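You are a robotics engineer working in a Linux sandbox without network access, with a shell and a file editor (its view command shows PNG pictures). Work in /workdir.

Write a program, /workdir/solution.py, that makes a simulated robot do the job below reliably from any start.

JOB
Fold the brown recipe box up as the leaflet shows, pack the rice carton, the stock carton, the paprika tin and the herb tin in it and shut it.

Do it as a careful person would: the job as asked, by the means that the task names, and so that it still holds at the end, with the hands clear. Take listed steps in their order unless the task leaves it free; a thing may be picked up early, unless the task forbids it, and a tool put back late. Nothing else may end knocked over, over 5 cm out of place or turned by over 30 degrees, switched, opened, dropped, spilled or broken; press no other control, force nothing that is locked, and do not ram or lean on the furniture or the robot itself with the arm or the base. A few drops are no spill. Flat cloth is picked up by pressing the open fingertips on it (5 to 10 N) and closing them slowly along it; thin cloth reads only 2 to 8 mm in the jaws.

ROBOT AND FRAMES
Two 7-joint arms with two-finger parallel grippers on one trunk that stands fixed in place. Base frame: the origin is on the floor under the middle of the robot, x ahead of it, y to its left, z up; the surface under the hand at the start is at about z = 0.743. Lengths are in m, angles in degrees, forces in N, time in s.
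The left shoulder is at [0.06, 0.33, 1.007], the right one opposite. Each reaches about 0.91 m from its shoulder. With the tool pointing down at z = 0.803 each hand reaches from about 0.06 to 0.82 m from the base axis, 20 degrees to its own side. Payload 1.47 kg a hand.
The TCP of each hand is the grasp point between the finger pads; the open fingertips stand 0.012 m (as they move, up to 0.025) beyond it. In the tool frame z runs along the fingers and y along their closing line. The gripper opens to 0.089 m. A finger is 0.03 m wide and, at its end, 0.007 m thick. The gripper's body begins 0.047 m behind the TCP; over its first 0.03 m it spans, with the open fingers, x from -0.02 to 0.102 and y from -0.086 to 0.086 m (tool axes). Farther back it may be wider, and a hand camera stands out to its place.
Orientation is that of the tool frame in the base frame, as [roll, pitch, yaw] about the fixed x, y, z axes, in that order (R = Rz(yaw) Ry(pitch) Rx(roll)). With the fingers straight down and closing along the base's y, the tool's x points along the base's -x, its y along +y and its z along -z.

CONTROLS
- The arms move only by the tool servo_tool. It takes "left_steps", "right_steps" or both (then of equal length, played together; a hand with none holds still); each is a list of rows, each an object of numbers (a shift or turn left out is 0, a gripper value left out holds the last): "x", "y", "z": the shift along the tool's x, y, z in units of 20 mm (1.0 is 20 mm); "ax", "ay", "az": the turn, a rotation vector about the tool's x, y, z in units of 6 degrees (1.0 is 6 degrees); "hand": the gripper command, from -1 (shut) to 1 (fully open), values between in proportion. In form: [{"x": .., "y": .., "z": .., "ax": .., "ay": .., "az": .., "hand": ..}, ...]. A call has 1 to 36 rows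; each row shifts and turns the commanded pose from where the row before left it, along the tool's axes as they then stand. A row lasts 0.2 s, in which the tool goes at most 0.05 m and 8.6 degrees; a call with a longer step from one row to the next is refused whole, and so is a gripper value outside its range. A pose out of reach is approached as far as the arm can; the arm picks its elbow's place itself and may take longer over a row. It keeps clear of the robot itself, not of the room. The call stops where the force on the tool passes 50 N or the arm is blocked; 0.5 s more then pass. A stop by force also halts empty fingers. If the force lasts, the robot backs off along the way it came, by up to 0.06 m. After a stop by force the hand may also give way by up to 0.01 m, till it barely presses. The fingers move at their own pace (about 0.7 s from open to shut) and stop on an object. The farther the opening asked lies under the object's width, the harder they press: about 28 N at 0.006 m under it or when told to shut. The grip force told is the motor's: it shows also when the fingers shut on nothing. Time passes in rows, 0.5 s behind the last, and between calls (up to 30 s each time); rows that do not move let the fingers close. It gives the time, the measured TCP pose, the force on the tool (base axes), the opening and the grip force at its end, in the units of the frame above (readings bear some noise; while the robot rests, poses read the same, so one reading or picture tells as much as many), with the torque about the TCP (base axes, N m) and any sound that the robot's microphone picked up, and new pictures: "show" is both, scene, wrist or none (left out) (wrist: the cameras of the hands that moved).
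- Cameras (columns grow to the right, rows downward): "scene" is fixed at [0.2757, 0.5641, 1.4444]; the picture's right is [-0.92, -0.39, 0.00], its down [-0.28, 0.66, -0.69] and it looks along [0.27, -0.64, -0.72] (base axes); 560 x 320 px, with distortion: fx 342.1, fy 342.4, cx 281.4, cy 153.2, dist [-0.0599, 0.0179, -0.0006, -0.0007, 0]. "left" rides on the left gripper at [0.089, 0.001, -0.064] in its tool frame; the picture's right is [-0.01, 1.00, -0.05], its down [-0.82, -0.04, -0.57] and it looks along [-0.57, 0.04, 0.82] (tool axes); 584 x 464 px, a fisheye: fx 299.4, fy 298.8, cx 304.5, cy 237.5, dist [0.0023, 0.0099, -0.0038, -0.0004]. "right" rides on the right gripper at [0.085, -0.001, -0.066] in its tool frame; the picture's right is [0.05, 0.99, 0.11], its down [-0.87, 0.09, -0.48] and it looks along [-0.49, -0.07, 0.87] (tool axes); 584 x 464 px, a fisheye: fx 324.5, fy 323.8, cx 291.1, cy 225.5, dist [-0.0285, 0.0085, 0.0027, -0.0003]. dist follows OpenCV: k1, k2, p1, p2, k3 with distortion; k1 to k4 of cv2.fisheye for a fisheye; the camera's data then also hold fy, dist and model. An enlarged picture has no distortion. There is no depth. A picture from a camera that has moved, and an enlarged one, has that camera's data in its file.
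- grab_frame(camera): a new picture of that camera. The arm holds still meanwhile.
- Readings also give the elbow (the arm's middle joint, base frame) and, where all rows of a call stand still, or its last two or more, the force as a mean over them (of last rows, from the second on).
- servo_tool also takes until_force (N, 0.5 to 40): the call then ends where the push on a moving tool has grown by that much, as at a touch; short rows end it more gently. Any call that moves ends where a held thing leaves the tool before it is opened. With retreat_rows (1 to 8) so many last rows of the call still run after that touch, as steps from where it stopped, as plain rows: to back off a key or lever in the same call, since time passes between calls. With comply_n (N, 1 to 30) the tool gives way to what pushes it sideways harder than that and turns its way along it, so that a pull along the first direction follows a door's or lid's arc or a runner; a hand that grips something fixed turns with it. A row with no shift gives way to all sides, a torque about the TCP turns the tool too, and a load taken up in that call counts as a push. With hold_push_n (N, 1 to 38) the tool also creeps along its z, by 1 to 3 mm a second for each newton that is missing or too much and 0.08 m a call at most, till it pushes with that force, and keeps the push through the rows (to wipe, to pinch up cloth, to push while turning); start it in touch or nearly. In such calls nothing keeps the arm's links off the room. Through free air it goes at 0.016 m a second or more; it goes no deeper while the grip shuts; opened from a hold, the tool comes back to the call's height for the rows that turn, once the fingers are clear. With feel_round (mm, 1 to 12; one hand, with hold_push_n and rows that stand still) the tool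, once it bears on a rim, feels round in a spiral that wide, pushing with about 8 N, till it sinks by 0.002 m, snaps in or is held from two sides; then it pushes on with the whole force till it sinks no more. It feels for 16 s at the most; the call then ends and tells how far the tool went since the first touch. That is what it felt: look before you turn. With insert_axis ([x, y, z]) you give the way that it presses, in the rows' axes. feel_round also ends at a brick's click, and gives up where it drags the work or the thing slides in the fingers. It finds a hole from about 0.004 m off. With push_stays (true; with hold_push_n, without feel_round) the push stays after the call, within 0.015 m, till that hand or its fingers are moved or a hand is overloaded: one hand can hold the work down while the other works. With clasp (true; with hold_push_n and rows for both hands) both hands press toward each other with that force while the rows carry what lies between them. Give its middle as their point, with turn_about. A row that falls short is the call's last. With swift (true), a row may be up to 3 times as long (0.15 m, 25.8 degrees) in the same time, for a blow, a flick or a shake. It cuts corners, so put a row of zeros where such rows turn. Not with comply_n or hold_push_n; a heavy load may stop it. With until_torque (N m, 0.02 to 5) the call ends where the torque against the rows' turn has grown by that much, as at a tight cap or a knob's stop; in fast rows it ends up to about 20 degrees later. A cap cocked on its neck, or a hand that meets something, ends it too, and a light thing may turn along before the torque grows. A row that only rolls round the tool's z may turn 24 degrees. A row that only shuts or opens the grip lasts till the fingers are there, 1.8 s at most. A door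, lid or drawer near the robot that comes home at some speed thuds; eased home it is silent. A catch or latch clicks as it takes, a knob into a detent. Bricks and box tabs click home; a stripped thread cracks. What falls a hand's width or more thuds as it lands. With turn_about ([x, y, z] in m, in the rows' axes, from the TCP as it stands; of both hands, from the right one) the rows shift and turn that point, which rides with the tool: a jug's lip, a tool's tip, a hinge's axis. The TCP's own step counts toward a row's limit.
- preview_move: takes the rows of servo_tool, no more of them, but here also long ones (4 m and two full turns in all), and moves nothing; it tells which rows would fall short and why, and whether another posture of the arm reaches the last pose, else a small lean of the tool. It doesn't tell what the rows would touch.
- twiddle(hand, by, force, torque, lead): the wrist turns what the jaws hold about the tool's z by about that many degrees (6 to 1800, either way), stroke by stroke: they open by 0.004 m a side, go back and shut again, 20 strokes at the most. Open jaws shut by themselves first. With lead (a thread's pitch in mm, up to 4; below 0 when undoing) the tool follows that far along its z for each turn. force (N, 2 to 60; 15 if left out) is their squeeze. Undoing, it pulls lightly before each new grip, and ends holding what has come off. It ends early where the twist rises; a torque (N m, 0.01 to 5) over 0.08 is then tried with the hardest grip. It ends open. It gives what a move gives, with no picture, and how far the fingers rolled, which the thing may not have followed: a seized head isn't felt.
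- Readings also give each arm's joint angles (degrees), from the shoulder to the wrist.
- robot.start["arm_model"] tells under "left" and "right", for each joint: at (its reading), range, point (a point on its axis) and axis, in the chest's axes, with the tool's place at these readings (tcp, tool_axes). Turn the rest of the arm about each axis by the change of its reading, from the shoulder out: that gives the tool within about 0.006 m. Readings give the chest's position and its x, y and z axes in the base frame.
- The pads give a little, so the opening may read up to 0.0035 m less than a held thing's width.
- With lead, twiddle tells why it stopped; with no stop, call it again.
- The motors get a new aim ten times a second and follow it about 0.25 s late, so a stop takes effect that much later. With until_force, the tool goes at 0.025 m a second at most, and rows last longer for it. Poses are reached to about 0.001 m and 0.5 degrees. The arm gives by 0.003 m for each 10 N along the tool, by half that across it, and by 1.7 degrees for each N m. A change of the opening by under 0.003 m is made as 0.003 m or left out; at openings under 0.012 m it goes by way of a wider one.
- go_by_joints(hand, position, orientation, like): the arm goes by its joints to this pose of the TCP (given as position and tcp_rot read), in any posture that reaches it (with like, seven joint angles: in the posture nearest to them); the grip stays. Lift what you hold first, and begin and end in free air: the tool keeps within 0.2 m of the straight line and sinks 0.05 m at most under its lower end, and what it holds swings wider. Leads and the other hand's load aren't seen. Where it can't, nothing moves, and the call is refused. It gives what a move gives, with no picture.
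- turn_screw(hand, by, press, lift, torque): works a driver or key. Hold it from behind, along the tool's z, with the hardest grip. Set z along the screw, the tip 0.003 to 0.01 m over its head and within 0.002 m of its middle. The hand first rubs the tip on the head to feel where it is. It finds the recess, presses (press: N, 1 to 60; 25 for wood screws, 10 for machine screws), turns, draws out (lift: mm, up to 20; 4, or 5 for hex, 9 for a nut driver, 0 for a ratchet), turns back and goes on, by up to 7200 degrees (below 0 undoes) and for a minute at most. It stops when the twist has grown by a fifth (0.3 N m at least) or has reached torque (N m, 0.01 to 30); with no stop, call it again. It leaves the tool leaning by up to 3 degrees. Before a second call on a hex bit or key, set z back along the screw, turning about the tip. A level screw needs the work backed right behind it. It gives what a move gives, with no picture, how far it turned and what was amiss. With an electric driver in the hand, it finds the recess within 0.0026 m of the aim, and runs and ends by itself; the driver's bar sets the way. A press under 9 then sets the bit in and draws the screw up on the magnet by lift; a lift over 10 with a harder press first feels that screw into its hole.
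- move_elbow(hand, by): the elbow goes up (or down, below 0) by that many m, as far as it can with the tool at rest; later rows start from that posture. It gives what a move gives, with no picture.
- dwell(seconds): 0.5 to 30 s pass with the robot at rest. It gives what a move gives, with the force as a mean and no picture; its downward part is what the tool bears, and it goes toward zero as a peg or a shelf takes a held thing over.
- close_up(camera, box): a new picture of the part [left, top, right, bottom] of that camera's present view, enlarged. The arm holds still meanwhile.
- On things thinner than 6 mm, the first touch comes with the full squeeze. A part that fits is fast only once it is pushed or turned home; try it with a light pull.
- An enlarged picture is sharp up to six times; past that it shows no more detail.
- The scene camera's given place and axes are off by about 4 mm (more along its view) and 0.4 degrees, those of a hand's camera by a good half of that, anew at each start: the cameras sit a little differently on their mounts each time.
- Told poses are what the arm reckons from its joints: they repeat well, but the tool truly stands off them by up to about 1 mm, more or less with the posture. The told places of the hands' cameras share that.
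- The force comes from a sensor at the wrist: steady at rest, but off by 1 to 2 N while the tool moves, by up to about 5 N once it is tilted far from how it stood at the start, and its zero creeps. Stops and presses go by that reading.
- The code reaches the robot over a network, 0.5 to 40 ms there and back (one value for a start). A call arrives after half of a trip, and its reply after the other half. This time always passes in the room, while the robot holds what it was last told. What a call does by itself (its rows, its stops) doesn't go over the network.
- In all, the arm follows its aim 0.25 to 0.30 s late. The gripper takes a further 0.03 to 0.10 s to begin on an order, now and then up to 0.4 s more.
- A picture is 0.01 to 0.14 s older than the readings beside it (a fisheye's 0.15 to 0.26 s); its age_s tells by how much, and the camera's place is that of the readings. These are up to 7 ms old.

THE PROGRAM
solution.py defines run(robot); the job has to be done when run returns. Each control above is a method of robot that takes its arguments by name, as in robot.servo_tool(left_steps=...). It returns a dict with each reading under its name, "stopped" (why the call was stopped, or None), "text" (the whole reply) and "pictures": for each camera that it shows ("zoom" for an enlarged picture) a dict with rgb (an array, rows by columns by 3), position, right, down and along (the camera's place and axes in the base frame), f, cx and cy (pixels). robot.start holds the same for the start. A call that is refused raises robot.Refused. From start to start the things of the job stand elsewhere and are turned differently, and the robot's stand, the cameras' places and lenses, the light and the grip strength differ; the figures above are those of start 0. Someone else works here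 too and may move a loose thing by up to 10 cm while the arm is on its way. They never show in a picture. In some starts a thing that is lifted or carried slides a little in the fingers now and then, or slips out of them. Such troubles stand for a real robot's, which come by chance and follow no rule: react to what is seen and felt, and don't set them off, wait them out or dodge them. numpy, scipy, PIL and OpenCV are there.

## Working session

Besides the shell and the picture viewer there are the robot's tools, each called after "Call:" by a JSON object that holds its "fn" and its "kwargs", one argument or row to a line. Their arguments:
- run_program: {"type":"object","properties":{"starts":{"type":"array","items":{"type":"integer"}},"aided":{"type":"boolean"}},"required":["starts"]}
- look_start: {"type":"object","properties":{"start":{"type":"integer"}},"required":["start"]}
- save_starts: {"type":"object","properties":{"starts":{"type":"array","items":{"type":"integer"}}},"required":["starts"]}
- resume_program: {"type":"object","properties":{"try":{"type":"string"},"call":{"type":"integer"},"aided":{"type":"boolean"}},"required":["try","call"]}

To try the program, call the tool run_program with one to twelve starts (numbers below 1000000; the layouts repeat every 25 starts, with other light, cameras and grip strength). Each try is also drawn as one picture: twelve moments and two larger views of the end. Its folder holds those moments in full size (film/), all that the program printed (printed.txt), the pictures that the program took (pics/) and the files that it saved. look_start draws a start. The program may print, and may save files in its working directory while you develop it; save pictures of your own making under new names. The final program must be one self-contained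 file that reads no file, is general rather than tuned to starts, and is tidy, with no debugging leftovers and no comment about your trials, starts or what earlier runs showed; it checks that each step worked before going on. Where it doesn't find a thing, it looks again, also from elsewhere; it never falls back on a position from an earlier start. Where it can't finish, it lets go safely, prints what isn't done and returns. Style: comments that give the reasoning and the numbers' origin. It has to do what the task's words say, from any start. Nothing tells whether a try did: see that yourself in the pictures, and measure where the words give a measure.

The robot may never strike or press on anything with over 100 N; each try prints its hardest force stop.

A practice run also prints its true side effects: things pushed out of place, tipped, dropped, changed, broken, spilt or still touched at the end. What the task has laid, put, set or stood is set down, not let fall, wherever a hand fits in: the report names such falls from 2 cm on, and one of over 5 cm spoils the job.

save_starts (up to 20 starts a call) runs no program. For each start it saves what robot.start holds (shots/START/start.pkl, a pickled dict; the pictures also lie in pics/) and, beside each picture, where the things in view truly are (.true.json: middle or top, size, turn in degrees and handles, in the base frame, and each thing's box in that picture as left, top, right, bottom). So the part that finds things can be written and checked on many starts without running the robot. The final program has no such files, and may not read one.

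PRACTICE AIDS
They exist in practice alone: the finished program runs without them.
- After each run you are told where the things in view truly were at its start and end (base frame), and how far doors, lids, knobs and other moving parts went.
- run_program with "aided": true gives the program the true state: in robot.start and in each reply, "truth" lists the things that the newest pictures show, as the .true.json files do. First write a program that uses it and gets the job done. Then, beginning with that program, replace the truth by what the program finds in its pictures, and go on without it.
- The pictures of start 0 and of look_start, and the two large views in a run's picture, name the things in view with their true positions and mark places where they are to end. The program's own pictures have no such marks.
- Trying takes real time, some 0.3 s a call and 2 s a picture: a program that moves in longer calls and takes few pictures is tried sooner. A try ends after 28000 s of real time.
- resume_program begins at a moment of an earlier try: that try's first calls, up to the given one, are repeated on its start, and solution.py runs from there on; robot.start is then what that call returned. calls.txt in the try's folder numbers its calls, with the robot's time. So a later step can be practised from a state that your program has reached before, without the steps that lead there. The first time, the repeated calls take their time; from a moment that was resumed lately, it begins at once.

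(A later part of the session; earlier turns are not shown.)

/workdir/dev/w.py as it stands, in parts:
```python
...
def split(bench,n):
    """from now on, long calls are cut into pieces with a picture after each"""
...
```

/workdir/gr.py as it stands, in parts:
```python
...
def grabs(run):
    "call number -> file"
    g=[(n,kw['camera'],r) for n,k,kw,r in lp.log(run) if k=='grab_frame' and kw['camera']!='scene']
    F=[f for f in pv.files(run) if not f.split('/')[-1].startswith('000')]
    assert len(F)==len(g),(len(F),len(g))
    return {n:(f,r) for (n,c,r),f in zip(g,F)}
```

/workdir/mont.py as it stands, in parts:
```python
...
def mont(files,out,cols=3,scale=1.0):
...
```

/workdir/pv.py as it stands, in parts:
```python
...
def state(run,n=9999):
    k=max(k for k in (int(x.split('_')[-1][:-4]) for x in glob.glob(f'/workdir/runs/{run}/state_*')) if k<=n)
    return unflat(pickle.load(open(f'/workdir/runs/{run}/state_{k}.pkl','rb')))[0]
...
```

```bash
cd /workdir && cat src/e_goods.py src/g_run.py; cat dv.py; cat sm.py; cat gr.py; cat pv.py; cat ed.py
```

```text
# ---------------------------------------------------------------- moving the goods

# Goods are carried just high enough to pass over the others, which are about 30 mm high.
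LIFT = 0.042
# This far under an item's width is a firm hold short of the full squeeze.
SQUEEZE = 0.005
# The microphone sticks out 57 mm behind the fingers. To keep it off the lid and its wings, a
# hand leans forward by this much, or works this far in front of the back wall.
OFF_LID = (0, -8)
BEFORE_LID = 0.088


def reach_left(hand, pose):
    """How much farther the arm could stretch. By the arm's model the wrist joint lies 0.247 m
    behind the TCP and 0.076 m off the tool's axis, and comes 0.637 m from the shoulder."""
    wrist = pose.p - 0.247 * pose.axes[:, 2] - vec(0.06, -SIDE[hand] * 0.33, 1.007)
    along = wrist @ pose.axes[:, 2]
    return 0.637 - np.hypot(along, np.linalg.norm(wrist - along * pose.axes[:, 2]) - 0.076)


def lid_room(box, pose):
    """Seen from above, the gap between the upright lid with its wings and the hand's camera,
    body, microphone and knuckles, which are taken as discs of 30 mm radius."""
    if "back" not in box.folds:
        return np.inf
    knuckle = 0.024 + 0.36 * pose.opening
    discs = vec((0.09, 0), (0.03, 0), (-0.03, 0), (0, knuckle), (0, -knuckle))
    across, back, _ = ((pose.p + at_height(discs, -0.09) @ pose.axes.T - box.origin) @ box.axes).T
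    return np.hypot(np.maximum(np.abs(across) - box.length / 2 - 0.7 * box.height, 0), back - box.width / 2).min() - 0.03


def around_lid(bench, hand, goal, z):
    """A route at a height: straight if that clears the lid, else out to a lane beside the box,
    where the hand has room to turn, along it and in again."""
    route, box = bench.arms.route, bench.box
    room = [lid_room(box, pose) for pose in route(hand, goal, z)]
    if min(room) > min(0.015, room[0] - 0.001):
        return route(hand, goal, z)
    out, lane = box.way(hand, 1, 0, 0), box.at(hand, box.length / 2 + box.height + 0.115, 0, 0)
    first, last = (pose.moved(out * max(0.0, (lane - pose.tip) @ out) + UP * max(0.0, z - pose.tip[2]))
                   for pose in (bench.arms.aim[hand], goal))
    return route(hand, first, z) + route(hand, last, z, first) + route(hand, goal, z, last)


def travel(bench, hand, goal):
    bench.arms.move(hand, *around_lid(bench, hand, goal, bench.level + 0.09))
    bench.arms.settle(hand)


def waiting(bench, hand):
    """The pose in which a hand is clear of all that the other does with the goods."""
    return Pose((0.4, -SIDE[hand] * 0.33, bench.level + 0.22), hand_axes(hand, (0, 0), 45), 0.0)


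def overlap(a, b):
    """The area (square m) that two convex outlines share."""
    return cv2.intersectConvexConvex(*(cv2.convexHull(np.float32(outline[:, :2])) for outline in (a, b)))[0]


class Grasp:
    """How a hand holds an item: across its width, with the fingertips a depth below its top and
    a shift behind its middle, and leaning backward (against the item's heading)."""

    def __init__(self, hand, depth, lean=0.0, shift=0.0):
        self.hand, self.depth, self.lean, self.shift = hand, depth, lean, shift

    def spin(self, item):
        return (-SIDE[self.hand] * item.heading + 45) % 360 - 45

    def pose(self, item, opening):
        """The TCP is the same for every opening, so opening and shutting do not drag the item."""
        ahead = vec(cos(item.heading), sin(item.heading), 0)
        axes = hand_axes(self.hand, -self.lean * ahead, self.spin(item))
        low = max(item.size[2] - self.depth, 0.005 + FINGER_WIDTH / 2 * abs(sin(self.lean)))
        return Pose(item.foot + UP * low - self.shift * ahead - axes[:, 2] * tip_reach(item.size[1]), axes, opening)

    def possible(self, bench, item):
        """In reach and clear of the lid. The last joint turns 175 degrees either way from where
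        the camera faces away from the shoulder; 20 of them are left for the elbow's wandering."""
        inward = np.degrees(np.arctan2(0.33 + SIDE[self.hand] * item.foot[1], item.foot[0] - 0.06))
        pose = self.pose(item, item.size[1] + 0.02)
        return (abs(self.spin(item) + inward - 180) < 155 and reach_left(self.hand, pose) > 0.012
                and lid_room(bench.box, pose) > 0.01)

    def facing(self, bench, item):
        """The item with that of its equal headings which needs least turning and leaves room
        for the fingers. None if there is no such heading."""
        things = [other.outline() for other in bench.items.values() if other.name != item.name]
        things += bench.box.outlines()[:1]
        headings = np.arange(0, 360, 15) if item.round else item.heading + np.array([0, 180])
        options = [option for option in (item.moved(item.foot, heading) for heading in headings)
                   if self.possible(bench, option) and not any(overlap(with_fingers(option)[1], thing) for thing in things)]
        return min(options, key=lambda option: abs(self.spin(option) - 45), default=None)


def nearer_hand(bench, item):
    return "right" if (item.foot - bench.box.origin * ("back" in bench.box.folds))[1] < 0 else "left"


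def pick(bench, name, grasp):
    """Takes an item, after a last look from right above it. False if it has been moved or was
    not caught; bench.items then holds what is known of its place."""
    arms, hand, item = bench.arms, grasp.hand, grasp.facing(bench, bench.items[name])
    wide = min(OPEN, item.size[1] + 0.02)
    travel(bench, hand, grasp.pose(item, wide).moved(UP * 0.07))
    views = bench.views([hand])
    seen = fit_item(views, item) or search_item(views, item)
    if not seen:
        travel(bench, hand, waiting(bench, hand))
    bench.items[name] = seen or bench.search(name)
    if not seen or np.linalg.norm(seen.foot - item.foot) > 0.02:
        return False
    item = seen.moved(seen.foot, item.heading + (0 if item.round else wrap(seen.heading - item.heading, 180)))
    if not grasp.possible(bench, item):
        return False
    around = grasp.pose(item, wide)
    arms.move(hand, around.moved(UP * 0.045), around.moved(UP * (grasp.depth + 0.008)), step=0.012)
    if not arms.move(hand, around, until_force=6):
        # The item may be a few millimetres narrower than it looks.
        for narrower in (0.0, 0.0031, 0.0062):
            arms.move(hand, around.opened(item.size[1] - narrower - SQUEEZE))
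            if holding(arms, hand) and arms.reply[hand + "_grasp_force"] > 9:
                bench.items[name], arms.carrier = item, hand
                return True
        arms.move(hand, around)
    arms.shift(hand, UP * 0.06)
    return False


def holding(arms, hand):
    return arms.reply[hand + "_grasp_force"] > 5 and arms.measured(hand).opening > arms.aim[hand].opening + 0.0008


def carry(bench, hand, path):
    """Carries the held item along a path. False if it slips out."""
    arms = bench.arms
    try:
        arms.move(hand, *path, step=0.025)
        arms.settle(hand)
    except Trouble:
        if holding(arms, hand):
            raise
    if not holding(arms, hand):
        arms.carrier = None
    return arms.carrier is not None


def release(arms, hand):
    arms.carrier = None
    arms.move(hand, arms.aim[hand].opened(arms.aim[hand].opening + 2 * SQUEEZE))
    arms.shift(hand, UP * 0.03, step=0.008)


def set_down(bench, grasp, goal, way_back):
    """Lowers the held item until it bears on its support and lets go. False if it slipped out,
    or if something is in the way; then it is taken back to where it stood."""
    arms, hand = bench.arms, grasp.hand
    down = grasp.pose(goal, arms.aim[hand].opening)
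    arms.move(hand, down.moved(-UP * 0.004), until_force=3)
    arrived = holding(arms, hand) and arms.measured(hand).p[2] < down.p[2] + 0.016
    if arrived:
        bench.items[goal.name] = goal
    elif holding(arms, hand) and carry(bench, hand, way_back):
        arms.move(hand, grasp.pose(bench.items[goal.name], down.opening).moved(-UP * 0.004), until_force=3)
    release(arms, hand)
    return arrived


def with_fingers(item):
    """Outlines of an item and of the room that the opened fingers need beside it."""
    fingers = Item("fingers", item.foot, item.heading, (FINGER_WIDTH, item.size[1] + 0.046, 0.0))
    return [item.outline(), fingers.outline()]


def free_spot(bench, grasp, item, taboo):
    """The nearest place for an item that is clear of the taboo cells, the table's edges and the
    other goods. One that an upright hand does not reach counts as far, for it has to be fetched."""
    others = [other for other in bench.items.values() if other.name != item.name]
    for_item = taboo | (bench.table.depth(MAP) < 0.012) | footprint(sum(map(with_fingers, others), []), 0.01)
    for_fingers = footprint([other.outline() for other in others], 0.01)
    middle, best = MAP[len(MAP) // 2, MAP.shape[1] // 2], (np.inf, None)
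    for heading in bench.table.heading + np.arange(0, 360, 45):
        body, fingers = with_fingers(item.moved((*middle, bench.level), heading))
        clash = sum(cv2.filter2D(np.float32(cells_used), -1, np.float32(footprint([outline])))
                    for cells_used, outline in ((for_item, body), (for_fingers, fingers)))
        spots = MAP[::2, ::2][clash[::2, ::2] < 0.5]
        distances = np.linalg.norm(spots - item.foot[:2], axis=1)
        for index in np.argsort(distances):
            goal = item.moved((*spots[index], bench.level), heading)
            cost = distances[index] + abs(grasp.spin(goal) - 45) / 9000
            if cost > best[0]:
                break
            if grasp.possible(bench, goal):
                cost += reach_left(grasp.hand, Grasp(grasp.hand, grasp.depth).pose(goal, 0.0)) < 0.018
                best = min(best, (cost, goal), key=lambda option: option[0])
    return best[1]


def parking(bench, name, taboo):
    """The most upright grasp that takes an item to a free spot, and that spot; leaning toward
    the robot adds reach. If the item is hemmed in, a neighbour goes first."""
    loose = [item for item in bench.items.values() if item.name not in bench.packed]
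    for item in sorted(loose, key=lambda other: np.linalg.norm(other.foot - bench.items[name].foot)):
        for lean in (0, 12, -12, 24, -24, 36, -36, 48, -48):
            grasp = Grasp(nearer_hand(bench, item), 0.02, lean)
            goal = grasp.facing(bench, item) and free_spot(bench, grasp, item, taboo)
            if goal:
                return grasp, goal
    raise Trouble(f"no hand can get the {name} to a free spot")


def set_aside(bench, name, taboo):
    for _ in range(6):
        grasp, goal = parking(bench, name, taboo)
        travel(bench, OTHER[grasp.hand], waiting(bench, OTHER[grasp.hand]))
        if pick(bench, goal.name, grasp):
            start = bench.arms.aim[grasp.hand]
            path = around_lid(bench, grasp.hand, grasp.pose(goal, start.opening).moved(UP * 0.02), start.tip[2] + LIFT)
            if carry(bench, grasp.hand, path) and set_down(bench, grasp, goal, path[::-1]) and goal.name == name:
                return
    raise Trouble(f"the {name} could not be moved aside")


def shove(bench, hand, item, shift):
    """Pushes a packed item sideways along the floor with the flat of the shut fingers."""
    arms, way = bench.arms, unit(shift)
    # The rib on the finger's back begins 9 mm up, so 15 mm below the top it is the rib that pushes.
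    behind = item.foot + UP * (item.size[2] - 0.015) - way * (item.size[1] / 2 + finger_thickness(0.0))
    touching = bench.box.pose(hand, behind, (0, -12) if item.round else (0, 0))
    ready = touching.moved(-way * 0.004)
    arms.move(hand, ready.moved(UP * 0.07), ready.moved(UP * 0.03), step=0.02)
    if not arms.move(hand, ready, until_force=5):
        arms.move(hand, touching.moved(shift), ready.moved(shift), step=0.004)
        bench.items[item.name] = item.moved(item.foot + shift, item.heading)
    arms.shift(hand, UP * 0.03)


def drag(bench, hand, item, shift):
    """Slides a packed item by a press on its top, so light that the box stays where it is."""
    arms, box = bench.arms, bench.box
    near_lid = (item.foot + shift - box.origin) @ box.axes[:, 1] > 0.005
    bench.go({hand: box.pose(hand, item.foot + UP * item.size[2], (0, -12 * near_lid)).backed(-UP, 0.008)})
    if arms.move(hand, arms.aim[hand].moved(-UP * 0.02), until_force=2):
        bench.press_down(hand, 4, 0.006)
        arms.shift(hand, shift + 0.001 * unit(shift), step=0.003)
        bench.items[item.name] = item.moved(item.foot + shift, item.heading)
    arms.shift(hand, UP * 0.02)


def berth(bench, name):
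    """Where an item is set down in the box, the shift by which it is then pushed, and the depth
    of the grasp. The stock goes along one side wall, the tins beside it near the front and the
    back, the rice along the other side. Fingers need more room than the goods, so the first
    three are set down with room to spare and then pushed up close. The rice comes last: one
    finger goes between the tins. 13 mm stay free at the sides for the lid's wings."""
    box, item = bench.box, bench.items[name]
    stock, rice = bench.items["stock carton"], bench.items["rice carton"]
    side, wall = nearer_hand(bench, stock), box.length / 2 - 0.0085
    tin = max(other.size[1] for other in bench.items.values() if other.round)

    def finger_room(goods, depth):
        return finger_thickness(box.height - goods.size[2] + depth) + 0.004

    spare = 2 * wall - 0.013 - stock.size[1] - tin - rice.size[1] - 0.004
    rice_depth = next((d for d in (0.018, 0.016, 0.014, 0.012) if finger_room(rice, d) < spare - 0.003), 0.010)
    gap = max(0.0, spare - finger_room(rice, rice_depth)) / 4
    if item is rice:
        depth, back = rice_depth, 0.002
        first = last = -wall + finger_room(rice, depth) + gap + rice.size[1] / 2
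    elif item is stock:
        depth, back = 0.013, 0.002
        last = wall - 0.013 - gap - stock.size[1] / 2
        first = min(last, wall - finger_room(stock, depth) - 0.004 - stock.size[1] / 2)
    else:
        depth, room = 0.015, (box.width - item.size[1] - CARD) / 2
        back = 0.007 - room if any(bench.items[other].round for other in bench.packed) else room - 0.004
        last = wall - 0.013 - 2 * gap - stock.size[1] - 0.001 - tin / 2
        first = min(last, last + gap - 0.018)
    return item.moved(box.at(side, first, back, CARD), box.heading), box.way(side, last - first, 0, 0), depth


def put_in(bench, name, grasp):
    """Carries the held item low over the table to the box's side, looks whether the box is still
    where it was, and takes the item over the wall to its berth."""
    hand, start = grasp.hand, bench.arms.aim[grasp.hand]

    def over():
        return grasp.pose(berth(bench, name)[0], start.opening).moved(UP * (bench.box.height + 0.015))

    beside = over().turned(over().p, UP, -SIDE[hand] * 25).moved(
        bench.box.at(hand, bench.box.length / 2 + 0.07, -0.025, CARD) - berth(bench, name)[0].foot)
    low = start.tip[2] + LIFT
    path = around_lid(bench, hand, beside.moved(UP * (low - beside.tip[2])), low) + [beside]
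    if not carry(bench, hand, path):
        return False
    bench.locate([hand])
    return carry(bench, hand, [over()]) and set_down(bench, grasp, berth(bench, name)[0], [over()] + path[::-1])


def look_inside(bench, hand, names):
    """Those of the named goods that are seen in the box, from right over its front wall. A place
    that is known to 2 or 3 mm from setting the item down is only replaced if it is clearly wrong."""
    box, inside = bench.box, []
    travel(bench, hand, box.pose(hand, box.at(hand, 0, box.width / 2 - 0.07, 0.13), OFF_LID))
    views = bench.views([hand])
    views[0].allow_for_shade()
    for name in names:
        known = bench.items[name]
        guess = known.moved((*known.foot[:2], bench.level + CARD), box.heading)
        seen = fit_item(views, guess) or search_item(views, guess)
        if seen and (np.abs((seen.foot - box.origin) @ box.axes) < np.array(box.size) / 2).all():
            inside.append(name)
            if np.linalg.norm(seen.foot - known.foot) > 0.006:
                bench.items[name] = seen
    return inside


def stow(bench, hand, name):
    """Brings an item that lies in the box to its final place."""
    goal, push, _ = berth(bench, name)
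    for _ in range(3):
        item = bench.items[name]
        if np.linalg.norm(goal.foot - item.foot) > 0.006:
            drag(bench, hand, item, goal.foot - item.foot)
            look_inside(bench, hand, [name])
    if np.linalg.norm(push) > 0.002:
        shove(bench, hand, bench.items[name], push)
    bench.packed.append(name)


def pack_item(bench, name):
    for _ in range(8):
        hand = nearer_hand(bench, bench.items[name])
        travel(bench, OTHER[hand], waiting(bench, OTHER[hand]))
        # One tin goes right by the upright lid, so tins are held leaning away from it.
        grasp = Grasp(hand, berth(bench, name)[2], *((10, 0.005) if bench.items[name].round else ()))
        if not grasp.facing(bench, bench.items[name]):
            set_aside(bench, name, footprint(bench.box.outlines(), 0.07))
        elif pick(bench, name, grasp):
            # What slips out of the fingers on the way may have fallen into the box, too.
            placed = put_in(bench, name, grasp)
            if look_inside(bench, hand, [name]) or placed:
                stow(bench, hand, name)
                return hand
    raise Trouble(f"the {name} could not be packed")


def pack(bench):
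    for name in ("stock carton", "paprika tin", "herb tin", "rice carton"):
        hand = pack_item(bench, name)
    # The lid's tuck goes down behind the front wall, and goods creep that way whenever the box slides.
    box = bench.box
    look_inside(bench, hand, bench.packed)
    for item in list(bench.items.values()):
        gap = ((item.outline() - box.origin) @ box.axes[:, 1]).min() + (box.width - CARD) / 2
        if gap < 0.008:
            drag(bench, hand, item, (0.015 - gap) * box.axes[:, 1])


# ---------------------------------------------------------------- the job

STEPS = (
    ("finding the box and the goods", Bench.survey),
    ("laying the flat box out", lay_out),
    ("raising the front and back walls", raise_walls),
    ("folding the ears in", fold_ears),
    ("rolling the side walls in", fold_sides),
    ("packing the goods", pack),
    ("folding the lid's wings", fold_wings),
    ("shutting the lid", shut_lid),
)


def run(robot):
    bench = Bench(robot)
    for number, (_, step) in enumerate(STEPS):
        try:
            step(bench)
        except (Trouble, robot.Refused) as trouble:
            bench.stand_clear()
            print(f"Stopped: {trouble}. Not done: {', '.join(name for name, _ in STEPS[number:])}.")
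            return
    print("The box is folded, packed and shut.")
"""dv.py first last [try call [pre]] -> dev solution.py"""
import sys,glob,py_compile
a=sys.argv[1:]; s=''.join(open(f).read() for f in sorted(glob.glob('src/*.py')))+open('dev/w.py').read()
st=open(f'runs/{a[2]}/state_{a[3]}.pkl','rb').read() if len(a)>2 else None
s+=f'FIRST,LAST,N0,PRE,STATE={a[0]},{a[1]},{a[3] if st else 0},{a[4] if len(a)>4 else None!r},{st!r}\n'
open('solution.py','w').write(s); py_compile.compile('solution.py',doraise=True)
"""sm.py prefix: one-line story per try + unexplained moves of goods"""
import sys,glob,re,numpy as np,lp
AB=dict(lay_out='|L',raise_walls='|W',fold_ears='|E',fold_sides='|S',pack='|P',fold_wings='|G',shut_lid='|Z',slide='sl',raise_back_wall='bw',raise_front_wall='fw',hold_front_wall='h',fold_ear='e',nudge_back_wall='n',clamp_ears='c',stand_side_up='up',roll_side_in='ro',seat_tabs='t',pack_item='/',pick='p',carry='y',shove='v',set_aside='AS',fold_wing='w',tuck_in='tk',stand_clear='CLEAR',set_down='d',drag='D',look_inside='')
for d in sorted(glob.glob(f'runs/{sys.argv[1]}*')):
    L=open(d+'/dev.txt').read().split('\n'); s=' '.join(AB.get(m[1],m[1]) for l in L if (m:=re.search(r'\] > (\w+)',l)))
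    s=s.replace('h e e h e e','').replace('n c up ro up ro t t','').replace('p y y d','k').replace('p y d','k').replace('bw fw','').replace('w w','').replace(' ','')
    r=d[5:]; last={}; ev=[]; used=set()
    for n,k,kw,x in lp.log(r):
        h=str(x.get('heard',''))
        if h.replace('click','').strip(', '): ev.append(f'{n}:{h}')
        if x.get('stopped') and 'until_force' not in kw and 'left the tool' not in x['stopped']: ev.append(f"{n}:{x['stopped'].split(':')[-1][:28]}")
        for t in (x.get('truth') or []) if k=='grab_frame' else []:
            if t['name'].endswith(('tin','carton','recipe box')):
                c=np.array(t['centre']); o=last.get(t['name'])
                if o is not None and abs(c[2]-o[2])<.02 and t['name'] not in used and np.linalg.norm(c-o)>0.008: ev.append(f"{n}:{t['name'][:5]} moved {np.linalg.norm(c-o)*1000:.0f}")
                last[t['name']]=c; used.discard(t['name'])
        for nm,c in last.items():
            if any(h+'_position' in x and np.linalg.norm((x[h+'_position']-c)*(1,1,2 if 'box' in nm else 1))<(0.25 if 'box' in nm else 0.06) for h in('left','right')): used.add(nm)
    print(r[9:],L[-2].split(']')[0][1:],s,ev or '',open(d+'/printed.txt').read().strip()[-700:].split('. Not done')[0].replace('The box is folded, packed and shut.','OK'))
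import pv,lp,numpy as np,cv2,glob,re
S=pv.S
def grabs(run):
    "call number -> file"
    g=[(n,kw['camera'],r) for n,k,kw,r in lp.log(run) if k=='grab_frame' and kw['camera']!='scene']
    F=[f for f in pv.files(run) if not f.split('/')[-1].startswith('000')]
    assert len(F)==len(g),(len(F),len(g))
    return {n:(f,r) for (n,c,r),f in zip(g,F)}
"""helpers: saved pictures as Views, saved states"""
import glob,json,pickle,numpy as np,rep
from PIL import Image
S=rep.load('a_base','b_box','c_vision','d_bench','e_goods','f_fold')
def unflat(x):
    if type(x) in(list,tuple): return type(x)(map(unflat,x))
    if type(x) is dict:
        d={k:unflat(v) for k,v in x.items()}
        if '__c' not in d: return d
        c=getattr(S,d.pop('__c')); o=c.__new__(c); vars(o).update(d); return o
    return x
def state(run,n=9999):
    k=max(k for k in (int(x.split('_')[-1][:-4]) for x in glob.glob(f'/workdir/runs/{run}/state_*')) if k<=n)
    return unflat(pickle.load(open(f'/workdir/runs/{run}/state_{k}.pkl','rb')))[0]
def files(run): return sorted(glob.glob(f'/workdir/runs/{run}/pics/*_[lr]*t.png'),key=lambda f:int(f.split('/')[-1].split('_')[0]))
def view(f,st):
    j=json.load(open(f[:-3]+'json')); j['rgb']=np.array(Image.open(f).convert('RGB')); return S.View(j,st['cameras'][f.split('_')[-1][:-4]])
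def sub(f,*pairs):
    import glob
    p=glob.glob(f'/workdir/src/{f}*.py')[0]; s=open(p).read()
    for a,b in zip(pairs[::2],pairs[1::2]):
        if isinstance(a,tuple): i=s.index(a[0]); j=s.index(a[1],i+1) if a[1] else len(s); s=s[:i]+b+s[j:]
        else: assert s.count(a)==1,(s.count(a),a); s=s.replace(a,b)
    open(p,'w').write(s)
```

```bash
cd /workdir && cat dev/w.py; cat lg.sh; cat lp.py; cat mont.py; python dv.py 4 4 056_start209 126 "bench.box.folds['lid']=-1"
```

```text
# ---- dev wrapper: logs to dev.txt, makes no calls of its own
import pickle, time, traceback
np.set_printoptions(precision=1, suppress=True, linewidth=250)
def say(*a):
    with open('dev.txt','a') as o: print(f'[{LOG.n} {LOG.t:.0f}s]',*a,file=o)
class Log:
    def __init__(s,r): s.r=r; s.n=N0; s.start=r.start; s.Refused=r.Refused; s.t=0; s.T={}; s.fresh={}
    def __getattr__(s,k):
        f=getattr(s.r,k)
        def g(*a,**kw):
            s.n+=1; r=f(*a,**kw); s.t=r.get('time_s',s.t)
            if k!='grab_frame': s.fresh={}
            for t in (r.get('truth') or []) if r.get('pictures') else []: s.T[t['name']]=s.fresh[t['name']]=t
            with open('log.pkl','ab') as o: pickle.dump((s.n,k,kw,{x:v for x,v in r.items() if x!='pictures'}),o)
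            if k=='servo_tool':
                ex=[l for l in r['text'].split('\n') if l and not l.startswith(('time','left_','right_','chest','left joints','right joints')) and 'as was asked' not in l]
                if ex: say('   #',str(ex)[:200])
            return r
        return g
def short(n): return n.replace('brown recipe box ','').replace('wall top','top').replace(' wall','').replace(' flap','')
def compare(b,tag):
    T=LOG.fresh; t=T.get('brown recipe box'); F={short(k):v['now'] for k,v in T.items() if 'now' in v}
    ab=lambda k:''.join(w[0] for w in k.split()) if ' ' in k else k
    say(tag,'at',b.origin[:2]*1000,'%.1f'%b.heading,'err',t and ((b.origin-t['centre'])[:2]*1000,round(wrap(b.heading-t['yaw']-90),1),t['tilt']),
        ' '.join(f'{ab(k)}={v:.0f}'+(f'({b.folds[k]-v:+.0f})' if k in b.folds else '') for k,v in sorted(F.items()) if abs(v)>1.5))
def hook(owner,name,after=None,save=False):
    f=owner[name] if isinstance(owner,dict) else getattr(owner,name)
    def g(*a,**k):
        if not after: say('>',name,*[x for x in a[1:] if isinstance(x,(str,int,float))])
        if save:
            b=a[0]; st={x:v for x,v in vars(b).items() if x not in('robot','arms','latest')},{x:v for x,v in vars(b.arms).items() if x not in('robot','reply')}
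            with contextlib.suppress(Exception): pickle.dump(flat(st),open(f'state_{LOG.n}.pkl','wb'))
        r=f(*a,**k)
        try: after and after(r,*a,**k)
        except Exception as e: say('hook',repr(e))
        return r
    g.__name__=name
    owner.__setitem__(name,g) if isinstance(owner,dict) else setattr(owner,name,g)
def flat(x):
    if type(x) in(list,tuple): return type(x)(map(flat,x))
    if type(x) is dict: return {k:flat(v) for k,v in x.items()}
    if type(x).__name__ in('Pose','Box','Item','Table','Camera','Grasp'): return {'__c':type(x).__name__,**flat(vars(x))}
    return x
def unflat(x):
    if type(x) in(list,tuple): return type(x)(map(unflat,x))
    if type(x) is dict:
        d={k:unflat(v) for k,v in x.items()}
        if '__c' not in d: return d
        c=globals()[d.pop('__c')]; o=c.__new__(c); vars(o).update(d); return o
    return x
def item_seen(r,views,item,*a,**k):
    t=LOG.fresh.get(item.name) or LOG.T.get(item.name)
    say('  item',item.name,r and (r.foot[:2]*1000,r.size*1000),'err',r and t and ((r.foot-t['centre'])[:2]*1000,0 if r.round else round(wrap(r.heading-t['yaw']-90,180)),(r.size-np.array(t['size'])[[1,0,2]])*1000))
def snap(bench,tag=''):
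    b=bench.box; c=SCENE; P=b.origin+UP*0.07-c['position']; z=P@c['along']; u,v=c['cx']+c['f']*(P@c['right'])/z,c['cy']+c['f']*(P@c['down'])/z; r=0.12*c['f']/z
    T={t['name']:t for t in LOG.close_up(camera='scene',box=[int(x) for x in (max(0,u-r*1.7),max(0,v-r),min(560,u+r*1.7),min(320,v+r))]).get('truth') or []}
    f=lambda v:' '.join('%.0f'%x for x in v); t=T.get('brown recipe box'); A=bench.arms
    say(tag,' '.join(f"{h[0].upper()} {f((A.measured(h).tip-b.origin)@b.axes*1000)} F {np.array(A.reply[h+'_force'])@b.axes}" for h in HANDS),
        t and ((np.array(t['centre'])-b.origin)@b.axes*1000,round(wrap(t['yaw']+90-b.heading)),t['tilt']),
        ' '.join(f"{short(k)[:4]}={v['now']:.0f}" for k,v in sorted(T.items()) if short(k) in WATCH),
        ' '.join(f"{k[:2]} {f(((np.array(v['centre'])-t['centre'])@turn(UP,t['yaw'])*1000)[:2])}" for k,v in sorted(T.items()) if k in PRINTS and t))
WATCH=('lid','tuck','front','back')
def split(bench,n):
    """from now on, long calls are cut into pieces with a picture after each"""
    global SCENE
    SCENE={k:np.array(v) for k,v in LOG.grab_frame(camera='scene')['pictures']['scene'].items() if k in('position','along','right','down','f','cx','cy')}
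    play=Arms.play
    def cut(s,paths,step=ROW_SHIFT,**o):
        if step>0.007 or o: return play(s,paths,step,**o)
        F=s.fill(paths,step)
        for i in range(1,len(F['left']),n):
            play(s,{h:p[i:i+n] for h,p in F.items()}); snap(bench)
    Arms.play=cut
_run=run
def run(robot):
    global LOG,STEPS
    LOG=Log(robot); G=globals()
    hook(G,'fit_box',lambda r,*a,**k:compare(r[0],'  fit %d %.2f'%(len(a[0]),r[1])))
    hook(G,'fit_item',item_seen)
    for n in HOOKS.split():
        if n in G: hook(G,n,save=True)
    STEPS=tuple((n,G.get(f.__name__,f)) for n,f in STEPS)[FIRST:LAST+1]
    if STATE:
        init=Bench.__init__
        def again(s,r):
            init(s,r); a,b=unflat(pickle.loads(STATE)); vars(s).update(a); vars(s.arms).update(b)
        Bench.__init__=again
    if PRE: STEPS=(('pre',lambda bench:exec(PRE,G,{'bench':bench})),)+STEPS
    try: _run(LOG)
    except Exception: print(traceback.format_exc()[-700:])
    LOG.grab_frame(camera='scene'); say('end',{short(k):round(v['now']) for k,v in LOG.fresh.items() if 'now' in v})
HOOKS='lay_out raise_walls fold_ears fold_sides pack fold_wings slide raise_back_wall raise_front_wall hold_front_wall fold_ear nudge_back_wall clamp_ears stand_side_up roll_side_in seat_tabs pack_item pick carry shove set_aside fold_wing shut_lid tuck_in set_down drag look_inside'
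#!/bin/bash
# lg.sh run [from [to]] : compact dev log
sed -e 's/array(//g; s/\])/]/g; s/np.float64//g; s/  */ /g; s/\[ /[/g; s/ \]/]/g' runs/$1/dev.txt | awk -v a=${2:-0} -v b=${3:-9999} '{n=substr($1,2)+0; if(n>=a&&n<=b)print}' | cut -c1-${W:-230}
"""lp.py run a b [hands]: tips in the box frame (u right, v back, up), opening, force"""
import pickle,sys,glob,rep,numpy as np
S=rep.load('a_base','b_box'); np.set_printoptions(precision=1,suppress=True,linewidth=250)
def log(run):
    f=open(f'/workdir/runs/{run}/log.pkl','rb'); L=[]
    while 1:
        try: L.append(pickle.load(f))
        except EOFError: return L
def box(run,n):
    k=max(k for k in (int(x.split('_')[-1][:-4]) for x in glob.glob(f'/workdir/runs/{run}/state_*')) if k<=n)
    b=pickle.load(open(f'/workdir/runs/{run}/state_{k}.pkl','rb'))[0]['box']; return S.Box(b['origin'],b['heading'],b['size'],b['folds'])
if __name__=='__main__':
    run,a,b=sys.argv[1],int(sys.argv[2]),int(sys.argv[3]); H=[h for h in S.HANDS if len(sys.argv)<5 or h[0] in sys.argv[4]]; B=box(run,b); print(np.array(B.size)*1000,B.origin*1000,round(B.heading,1))
    c=lambda v,f='%.0f':' '.join(f%x for x in v)
    for n,k,kw,r in log(run):
        if a<=n<=b and 'left_position' in r:
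            s=f"{n} {r['time_s']:.0f}s {len(kw.get('left_steps',()))}r"
            for h in H:
                p=S.Pose(r[h+'_position'],S.Rotation.from_euler('xyz',r[h+'_tcp_rot'],degrees=True).as_matrix(),r[h+'_width'])
                s+=f" |{h[0].upper()} {c((p.tip-B.origin)@B.axes*1000,'%.1f')} w{p.opening*1000:.1f} g{r[h+'_grasp_force']:.0f} F {c(np.array(r[h+'_force'])@B.axes,'%.1f')}"
                if len(sys.argv)>4 and 'j' in sys.argv[4]: s+=' J '+c(r[h+'_joint angles'])
            print(s,r.get('heard',''),(r['stopped'] or '')[:40])
import sys
from PIL import Image, ImageDraw
def mont(files,out,cols=3,scale=1.0):
    ims=[Image.open(f).convert('RGB') for f in files]
    ims=[im.resize((int(im.width*scale),int(im.height*scale)),Image.LANCZOS) for im in ims]
    w=max(i.width for i in ims);h=max(i.height for i in ims)
    rows=(len(ims)+cols-1)//cols
    W=Image.new('RGB',(w*cols,h*rows))
    for i,im in enumerate(ims):
        ImageDraw.Draw(im).text((3,3),files[i].split('/')[-1],fill=(255,255,0))
        W.paste(im,((i%cols)*w,(i//cols)*h))
    W.save(out)
if __name__=='__main__':
    mont(sys.argv[4:],sys.argv[1],int(sys.argv[2]),float(sys.argv[3]))
```

Call:
{"fn": "resume_program", "kwargs": {
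  "try": "056_start209",
  "call": 126,
  "aided": true
}}

```text
start 209: the program ran to its end; ended at 475 s after 89 calls; force stops 0; side effects: none; picture: runs/058_start209/film.png
truly, at the start (base frame, m): brown recipe box middle [0.55, -0.055, 0.74], turned -100.0 degrees; rice carton middle [0.606, 0.207, 0.754], turned -107.0 degrees; brown recipe box inside top [0.554, -0.055, 0.742], turned -100.0 degrees; stock carton middle [0.714, -0.392, 0.752], turned 128.0 degrees; paprika tin middle [0.53, -0.419, 0.753], turned -84.0 degrees; herb tin middle [0.792, 0.104, 0.753], turned -112.0 degrees; brown recipe box left front ear middle [0.473, 0.086, 0.74], turned to -0.0 degrees (shut 90.0, open 0.0); brown recipe box left outer wall middle [0.572, 0.075, 0.74], turned to 0.0 degrees (shut 90.0, open 0.0); brown recipe box left wall top middle [0.578, 0.11, 0.74], turned to 0.0 degrees (shut 90.0, open 0.0); brown recipe box left inner wall middle [0.584, 0.145, 0.74], turned to 0.0 degrees (shut 90.0, open 0.0); brown recipe box front wall middle [0.45, -0.037, 0.74], turned to 0.0 degrees (shut 90.0, open 0.0); brown recipe box left back ear middle [0.67, 0.052, 0.74], turned to 0.0 degrees (shut 90.0, open 0.0); brown recipe box right front ear middle [0.43, -0.161, 0.74], turned to -0.0 degrees (shut 90.0, open 0.0); brown recipe box right wall top middle [0.522, -0.219, 0.74], turned to 0.0 degrees (shut 90.0, open 0.0); brown recipe box right inner wall middle [0.516, -0.254, 0.74], turned to 0.0 degrees (shut 90.0, open 0.0); brown recipe box right outer wall middle [0.528, -0.184, 0.74], turned to 0.0 degrees (shut 90.0, open 0.0)
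truly, at the end (base frame, m): brown recipe box middle [0.526, -0.044, 0.74], turned -90.0 degrees; rice carton middle [0.701, 0.192, 0.754], turned 173.0 degrees; brown recipe box inside top [0.53, -0.044, 0.742], turned -90.0 degrees; stock carton middle [0.714, -0.392, 0.752], turned 128.0 degrees; paprika tin middle [0.53, -0.419, 0.753], turned -84.0 degrees; herb tin middle [0.792, 0.104, 0.753], turned -112.0 degrees; brown recipe box left wall top middle [0.526, 0.051, 0.805], turned to 93.8 degrees (shut 90.0, open 0.0); brown recipe box right wall top middle [0.525, -0.139, 0.806], turned to 92.9 degrees (shut 90.0, open 0.0); brown recipe box right lid wing middle [0.591, -0.156, 0.875], turned to 9.5 degrees (shut 90.0, open 0.0); brown recipe box left lid wing middle [0.597, 0.067, 0.875], turned to 0.0 degrees (shut 90.0, open 0.0); brown recipe box left outer wall middle [0.526, 0.054, 0.773], turned to 89.6 degrees (shut 90.0, open 0.0); brown recipe box right outer wall middle [0.525, -0.143, 0.773], turned to 89.6 degrees (shut 90.0, open 0.0); brown recipe box left inner wall middle [0.526, 0.047, 0.773], turned to 85.6 degrees (shut 90.0, open 0.0); brown recipe box right inner wall middle [0.525, -0.136, 0.773], turned to 86.4 degrees (shut 90.0, open 0.0); brown recipe box front wall middle [0.457, -0.044, 0.773], turned to 89.4 degrees (shut 90.0, open 0.0); brown recipe box tuck flap middle [0.597, -0.045, 0.969], turned to -0.0 degrees (shut 90.0, open 0.0)
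truly, parts that move: brown recipe box left front ear turns from 90 (shut) to 0 (open) degrees: -0 at the start, -0 to 92.4 on the way, 89.6 at the end; brown recipe box left outer wall turns from 90 (shut) to 0 (open) degrees: 0 at the start, 0 to 90.5 on the way, 89.6 at the end; brown recipe box left wall top turns from 90 (shut) to 0 (open) degrees: 0 at the start, 0 to 97.6 on the way, 93.8 at the end; brown recipe box left inner wall turns from 90 (shut) to 0 (open) degrees: 0 at the start, 0 to 109.1 on the way, 85.6 at the end; brown recipe box front wall turns from 90 (shut) to 0 (open) degrees: 0 at the start, 0 to 89.4 on the way, 89.4 at the end; brown recipe box left back ear turns from 90 (shut) to 0 (open) degrees: 0 at the start, 0 to 93.1 on the way, 89.6 at the end; brown recipe box right front ear turns from 90 (shut) to 0 (open) degrees: -0 at the start, -0 to 90.3 on the way, 89.6 at the end; brown recipe box right wall top turns from 90 (shut) to 0 (open) degrees: 0 at the start, 0 to 94.2 on the way, 92.9 at the end
The box is folded, packed and shut.
```

```bash
cd /workdir && ./lg.sh 058_start209 | grep -v '#' | head -30; python dv.py 4 4 056_start205 145 "bench.box.folds['lid']=-1"
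```

```text
[126 0s] > fold_sides
[126 0s] > nudge_back_wall left
[135 312s] fit 2 0.87 at [518.8 -42.4] -4.3 err ([0.8, -0.4], -0.3, 0) front=76(+0) lbe=86(+1) lfe=89(-2) rbe=83(+4) rfe=90(-3) rlw=10
[135 312s] > nudge_back_wall left
[144 337s] fit 2 0.88 at [518.7 -42.7] -2.8 err ([0.7, 0.3], 0.2, 0) front=76(+0) lbe=86(+1) lfe=89(-2) rbe=83(+4) rfe=90(-3) rlw=10
[144 337s] > nudge_back_wall left
[154 362s] fit 2 0.88 at [520.2 -44.] -0.6 err ([0.2, 0.], -0.6, 0) front=76(+1) lbe=86(+1) lfe=89(-2) rbe=83(+4) rfe=90(-3) rlw=10
[154 362s] > clamp_ears left
[160 377s] fit 1 0.85 at [522.8 -46.3] -0.4 err ([0.8, -1.3], -0.4, 0) back=86(-0) front=85(+1) lbe=91(-4) lfe=91(-4) rfe=90(-3)
[160 377s] > stand_side_up right
[167 398s] > roll_side_in right
[178 413s] fit 1 0.74 at [523.6 -44.9] -0.1 err ([-0.4, 0.1], -0.1, 0) back=86(+0) front=85(+1) lfe=89(-2) rbe=90(+0) rfe=90(+0) ri=109(-19) rlw=10 ro=90(+0) rt=72(+18)
[178 413s] > stand_side_up left
[184 430s] > roll_side_in left
[190 440s] > seat_tabs left 2
[199 448s] > seat_tabs right 4
[214 474s] fit 2 0.78 at [526.4 -44.2] -0.5 err ([0.4, -0.2], -0.5, 0) lfe=90(+0) li=86(+4) lo=90(+0) lt=94(-4) rfe=90(+0) ri=86(+4) rlw=10 ro=90(+0) rt=93(-3)
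[215 474s] end {'left top': 94, 'right top': 93, 'right lid wing': 10, 'left front ear': 90, 'right front ear': 90, 'left lid wing': 0, 'left outer': 90, 'right outer': 90, 'left inner': 86, 'right inner': 86, 'front': 89, 'tuck':
```

Call:
{"fn": "resume_program", "kwargs": {
  "try": "056_start205",
  "call": 145,
  "aided": true
}}

```text
start 205: the program ran to its end; ended at 457 s after 74 calls; force stops 0; side effects: none; picture: runs/059_start205/film.png
truly, at the start (base frame, m): brown recipe box middle [0.492, 0.041, 0.751], turned -71.0 degrees; rice carton middle [0.46, 0.352, 0.765], turned -86.0 degrees; brown recipe box inside top [0.496, 0.043, 0.752], turned -71.0 degrees; stock carton middle [0.439, -0.187, 0.763], turned -104.0 degrees; paprika tin middle [0.621, 0.356, 0.763], turned -42.0 degrees; herb tin middle [0.667, -0.185, 0.763], turned -99.0 degrees; brown recipe box right front ear middle [0.442, -0.115, 0.751], turned to -0.0 degrees (shut 90.0, open 0.0); brown recipe box left inner wall middle [0.422, 0.24, 0.751], turned to 0.0 degrees (shut 90.0, open 0.0); brown recipe box right wall top middle [0.549, -0.123, 0.751], turned to 0.0 degrees (shut 90.0, open 0.0); brown recipe box left wall top middle [0.434, 0.206, 0.751], turned to 0.0 degrees (shut 90.0, open 0.0); brown recipe box right outer wall middle [0.537, -0.089, 0.751], turned to 0.0 degrees (shut 90.0, open 0.0); brown recipe box right inner wall middle [0.561, -0.158, 0.751], turned to 0.0 degrees (shut 90.0, open 0.0); brown recipe box left outer wall middle [0.446, 0.171, 0.751], turned to 0.0 degrees (shut 90.0, open 0.0); brown recipe box left back ear middle [0.542, 0.197, 0.751], turned to 0.0 degrees (shut 90.0, open 0.0); brown recipe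 box front wall middle [0.398, 0.008, 0.751], turned to 0.0 degrees (shut 90.0, open 0.0); brown recipe box left front ear middle [0.355, 0.132, 0.751], turned to -0.0 degrees (shut 90.0, open 0.0)
truly, at the end (base frame, m): brown recipe box middle [0.475, 0.045, 0.751], turned -84.0 degrees; rice carton middle [0.437, 0.403, 0.765], turned -84.0 degrees; brown recipe box inside top [0.479, 0.045, 0.752], turned -84.0 degrees; stock carton middle [0.72, -0.12, 0.763], turned -129.0 degrees; paprika tin middle [0.621, 0.356, 0.763], turned -42.0 degrees; herb tin middle [0.667, -0.185, 0.763], turned -99.0 degrees; brown recipe box left wall top middle [0.465, 0.145, 0.818], turned to 93.7 degrees (shut 90.0, open 0.0); brown recipe box right wall top middle [0.486, -0.055, 0.818], turned to 88.8 degrees (shut 90.0, open 0.0); brown recipe box left lid wing middle [0.526, 0.168, 0.885], turned to 11.1 degrees (shut 90.0, open 0.0); brown recipe box right lid wing middle [0.556, -0.065, 0.885], turned to 0.0 degrees (shut 90.0, open 0.0); brown recipe box left front ear middle [0.428, 0.141, 0.783], turned to 89.6 degrees (shut 90.0, open 0.0); brown recipe box left outer wall middle [0.464, 0.148, 0.785], turned to 89.6 degrees (shut 90.0, open 0.0); brown recipe box left inner wall middle [0.465, 0.141, 0.785], turned to 85.7 degrees (shut 90.0, open 0.0); brown recipe box right outer wall middle [0.487, -0.059, 0.785], turned to 89.6 degrees (shut 90.0, open 0.0); brown recipe box right inner wall middle [0.486, -0.052, 0.785], turned to 90.6 degrees (shut 90.0, open 0.0); brown recipe box tuck flap middle [0.544, 0.052, 0.978], turned to -0.0 degrees (shut 90.0, open 0.0)
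truly, parts that move: brown recipe box right front ear turns from 90 (shut) to 0 (open) degrees: -0 at the start, -0 to 164.9 on the way, 89.6 at the end; brown recipe box left inner wall turns from 90 (shut) to 0 (open) degrees: 0 at the start, 0 to 110 on the way, 85.7 at the end; brown recipe box right wall top turns from 90 (shut) to 0 (open) degrees: 0 at the start, 0 to 93.3 on the way, 88.8 at the end; brown recipe box left wall top turns from 90 (shut) to 0 (open) degrees: 0 at the start, 0 to 97.3 on the way, 93.7 at the end; brown recipe box right outer wall turns from 90 (shut) to 0 (open) degrees: 0 at the start, 0 to 90.4 on the way, 89.6 at the end; brown recipe box right inner wall turns from 90 (shut) to 0 (open) degrees: 0 at the start, 0 to 110.2 on the way, 90.6 at the end; brown recipe box left outer wall turns from 90 (shut) to 0 (open) degrees: 0 at the start, 0 to 90.4 on the way, 89.6 at the end; brown recipe box left back ear turns from 90 (shut) to 0 (open) degrees: 0 at the start, 0 to 145.9 on the way, 89.8 at the end
The box is folded, packed and shut.
```

```bash
cd /workdir && ./lg.sh 059_start205 | grep -v '#' | head -8; python - <<'E'
import pv,glob
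for r in ('058_start209','059_start205'):
    for k in sorted(int(x.split('_')[-1][:-4]) for x in glob.glob(f'runs/{r}/state_*'))[:5]:
        f=pv.state(r,k)['box'].folds; print(r,k,round(f['front'],1),round(f['back'],1))
E
python lp.py 058_start209 126 160 l
```

```text
[145 0s] > fold_sides
[145 0s] > nudge_back_wall left
[155 343s] fit 2 0.84 at [474.6 43.5] 6.5 err ([-0.4, -0.5], -0.5, 0) front=76(+1) lbe=86(+1) lfe=90(-2) llw=11 rbe=83(+4) rfe=90(-3)
[155 343s] > clamp_ears left
[161 358s] fit 1 0.88 at [477. 43.6] 6.2 err ([1. , 0.6], -0.8, 0) back=85(+1) front=86(-0) lbe=91(-4) lfe=90(-4) llw=11 rfe=90(-3)
[161 358s] > stand_side_up right
[168 378s] > roll_side_in right
[180 394s] fit 1 0.89 at [476.3 42.9] 6.3 err ([1.3, -1.1], 0.3, 0) back=85(+1) front=86(+0) lfe=90(-3) llw=11 rbe=90(+0) rfe=90(+0) ri=110(-20) ro=90(+0) rt=70(+20)
058_start209 126 76.1 61.9
058_start209 135 76.0 72.6
058_start209 144 75.9 73.5
058_start209 154 76.0 75.1
058_start209 160 86 86
059_start205 145 77.4 66.3
059_start205 155 76.9 76.2
059_start205 161 86 86
059_start205 168 86 86
059_start205 180 86 86
[197.5 137.9  65.4] [522.8 -46.3 739.1] -0.4
127 296s 36r |L -98.4 42.0 102.0 w30.0 g0 F -0.1 -0.3 -0.3  
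128 298s 7r |L -98.1 44.6 32.8 w30.0 g0 F 0.2 -0.4 0.0  
129 299s 1r |L -98.1 44.5 32.8 w3.1 g24 F 0.1 -0.4 -0.2  
130 302s 14r |L -98.4 33.1 24.7 w2.7 g25 F 0.4 -0.1 2.4  
131 303s 1r |L -99.0 32.0 22.3 w30.0 g0 F 0.1 -0.2 -0.4  
132 311s 36r |L -134.1 -72.3 167.1 w0.0 g23 F -0.1 -0.0 -0.1  
133 312s 3r |L -136.0 -78.9 170.3 w0.0 g22 F -0.1 -0.0 -0.2  
136 320s 36r |L -100.2 27.8 102.3 w30.0 g0 F 0.0 -0.3 -0.2  
137 323s 8r |L -99.0 30.8 26.4 w30.0 g0 F -0.1 -0.3 -0.1  
138 324s 1r |L -99.2 30.7 26.5 w2.7 g25 F -0.3 -0.3 0.0  
139 327s 10r |L -98.6 27.4 24.9 w3.1 g25 F -1.0 -0.7 4.1  
140 328s 1r |L -99.1 26.1 23.0 w30.0 g0 F -0.2 -0.0 -0.3  
141 336s 36r |L -129.3 -79.7 167.4 w0.0 g23 F -0.2 -0.0 -0.4  
142 337s 3r |L -131.5 -85.2 170.3 w0.0 g23 F 0.3 0.1 -0.2  
145 345s 36r |L -99.6 24.3 102.5 w30.0 g0 F -0.4 -0.3 -0.2  
146 348s 8r |L -99.2 27.2 26.8 w30.0 g0 F -0.3 -0.2 -0.2  
147 348s 1r |L -99.0 28.3 25.4 w30.0 g0 F -0.4 -0.5 -0.1  
148 349s 1r |L -99.1 28.4 25.3 w2.7 g25 F -0.7 -0.6 1.7  
149 352s 10r |L -98.9 25.5 24.0 w3.1 g25 F -1.2 -0.7 4.8  
150 353s 1r |L -99.3 24.7 21.3 w30.0 g0 F -0.1 -0.3 -0.4  
151 361s 36r |L -127.5 -82.4 166.1 w0.0 g23 F -0.4 -0.0 -0.3  
152 362s 3r |L -128.7 -88.3 169.4 w0.0 g23 F -0.3 -0.2 -0.1  
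155 370s 36r |L -98.3 -3.9 101.5 w35.9 g0 F -0.5 -0.4 -0.4  
156 373s 8r |L -97.5 -1.5 16.8 w35.9 g0 F -0.3 -0.1 -0.1  
157 374s 1r |L -97.5 -1.5 16.5 w2.7 g25 F -0.1 -0.3 -0.1  
158 376s 8r |L -95.5 -0.3 5.1 w3.1 g25 F -2.9 -5.9 16.3  
159 377s 3r |L -95.5 -0.3 5.1 w3.1 g25 F -2.9 -5.8 16.1  
```

```bash
cd /workdir && python - <<'E'
import gr,mont
a=gr.grabs('056_start216'); b=gr.grabs('051_start201'); c=gr.grabs('051_start200')
print(sorted(a)[-8:],sorted(b)[-8:],sorted(c)[-6:])
kb=sorted(b); kc=sorted(c)
mont.mont([a[379][0],a[380][0],b[kb[-2]][0],b[kb[-1]][0],c[kc[-2]][0],c[kc[-1]][0]],'/tmp/m.png',2,0.8)
E
```

```text
[354, 355, 379, 380, 404, 405, 429, 430] [332, 333, 357, 358, 381, 382, 406, 407] [351, 352, 375, 376, 400, 401]
```

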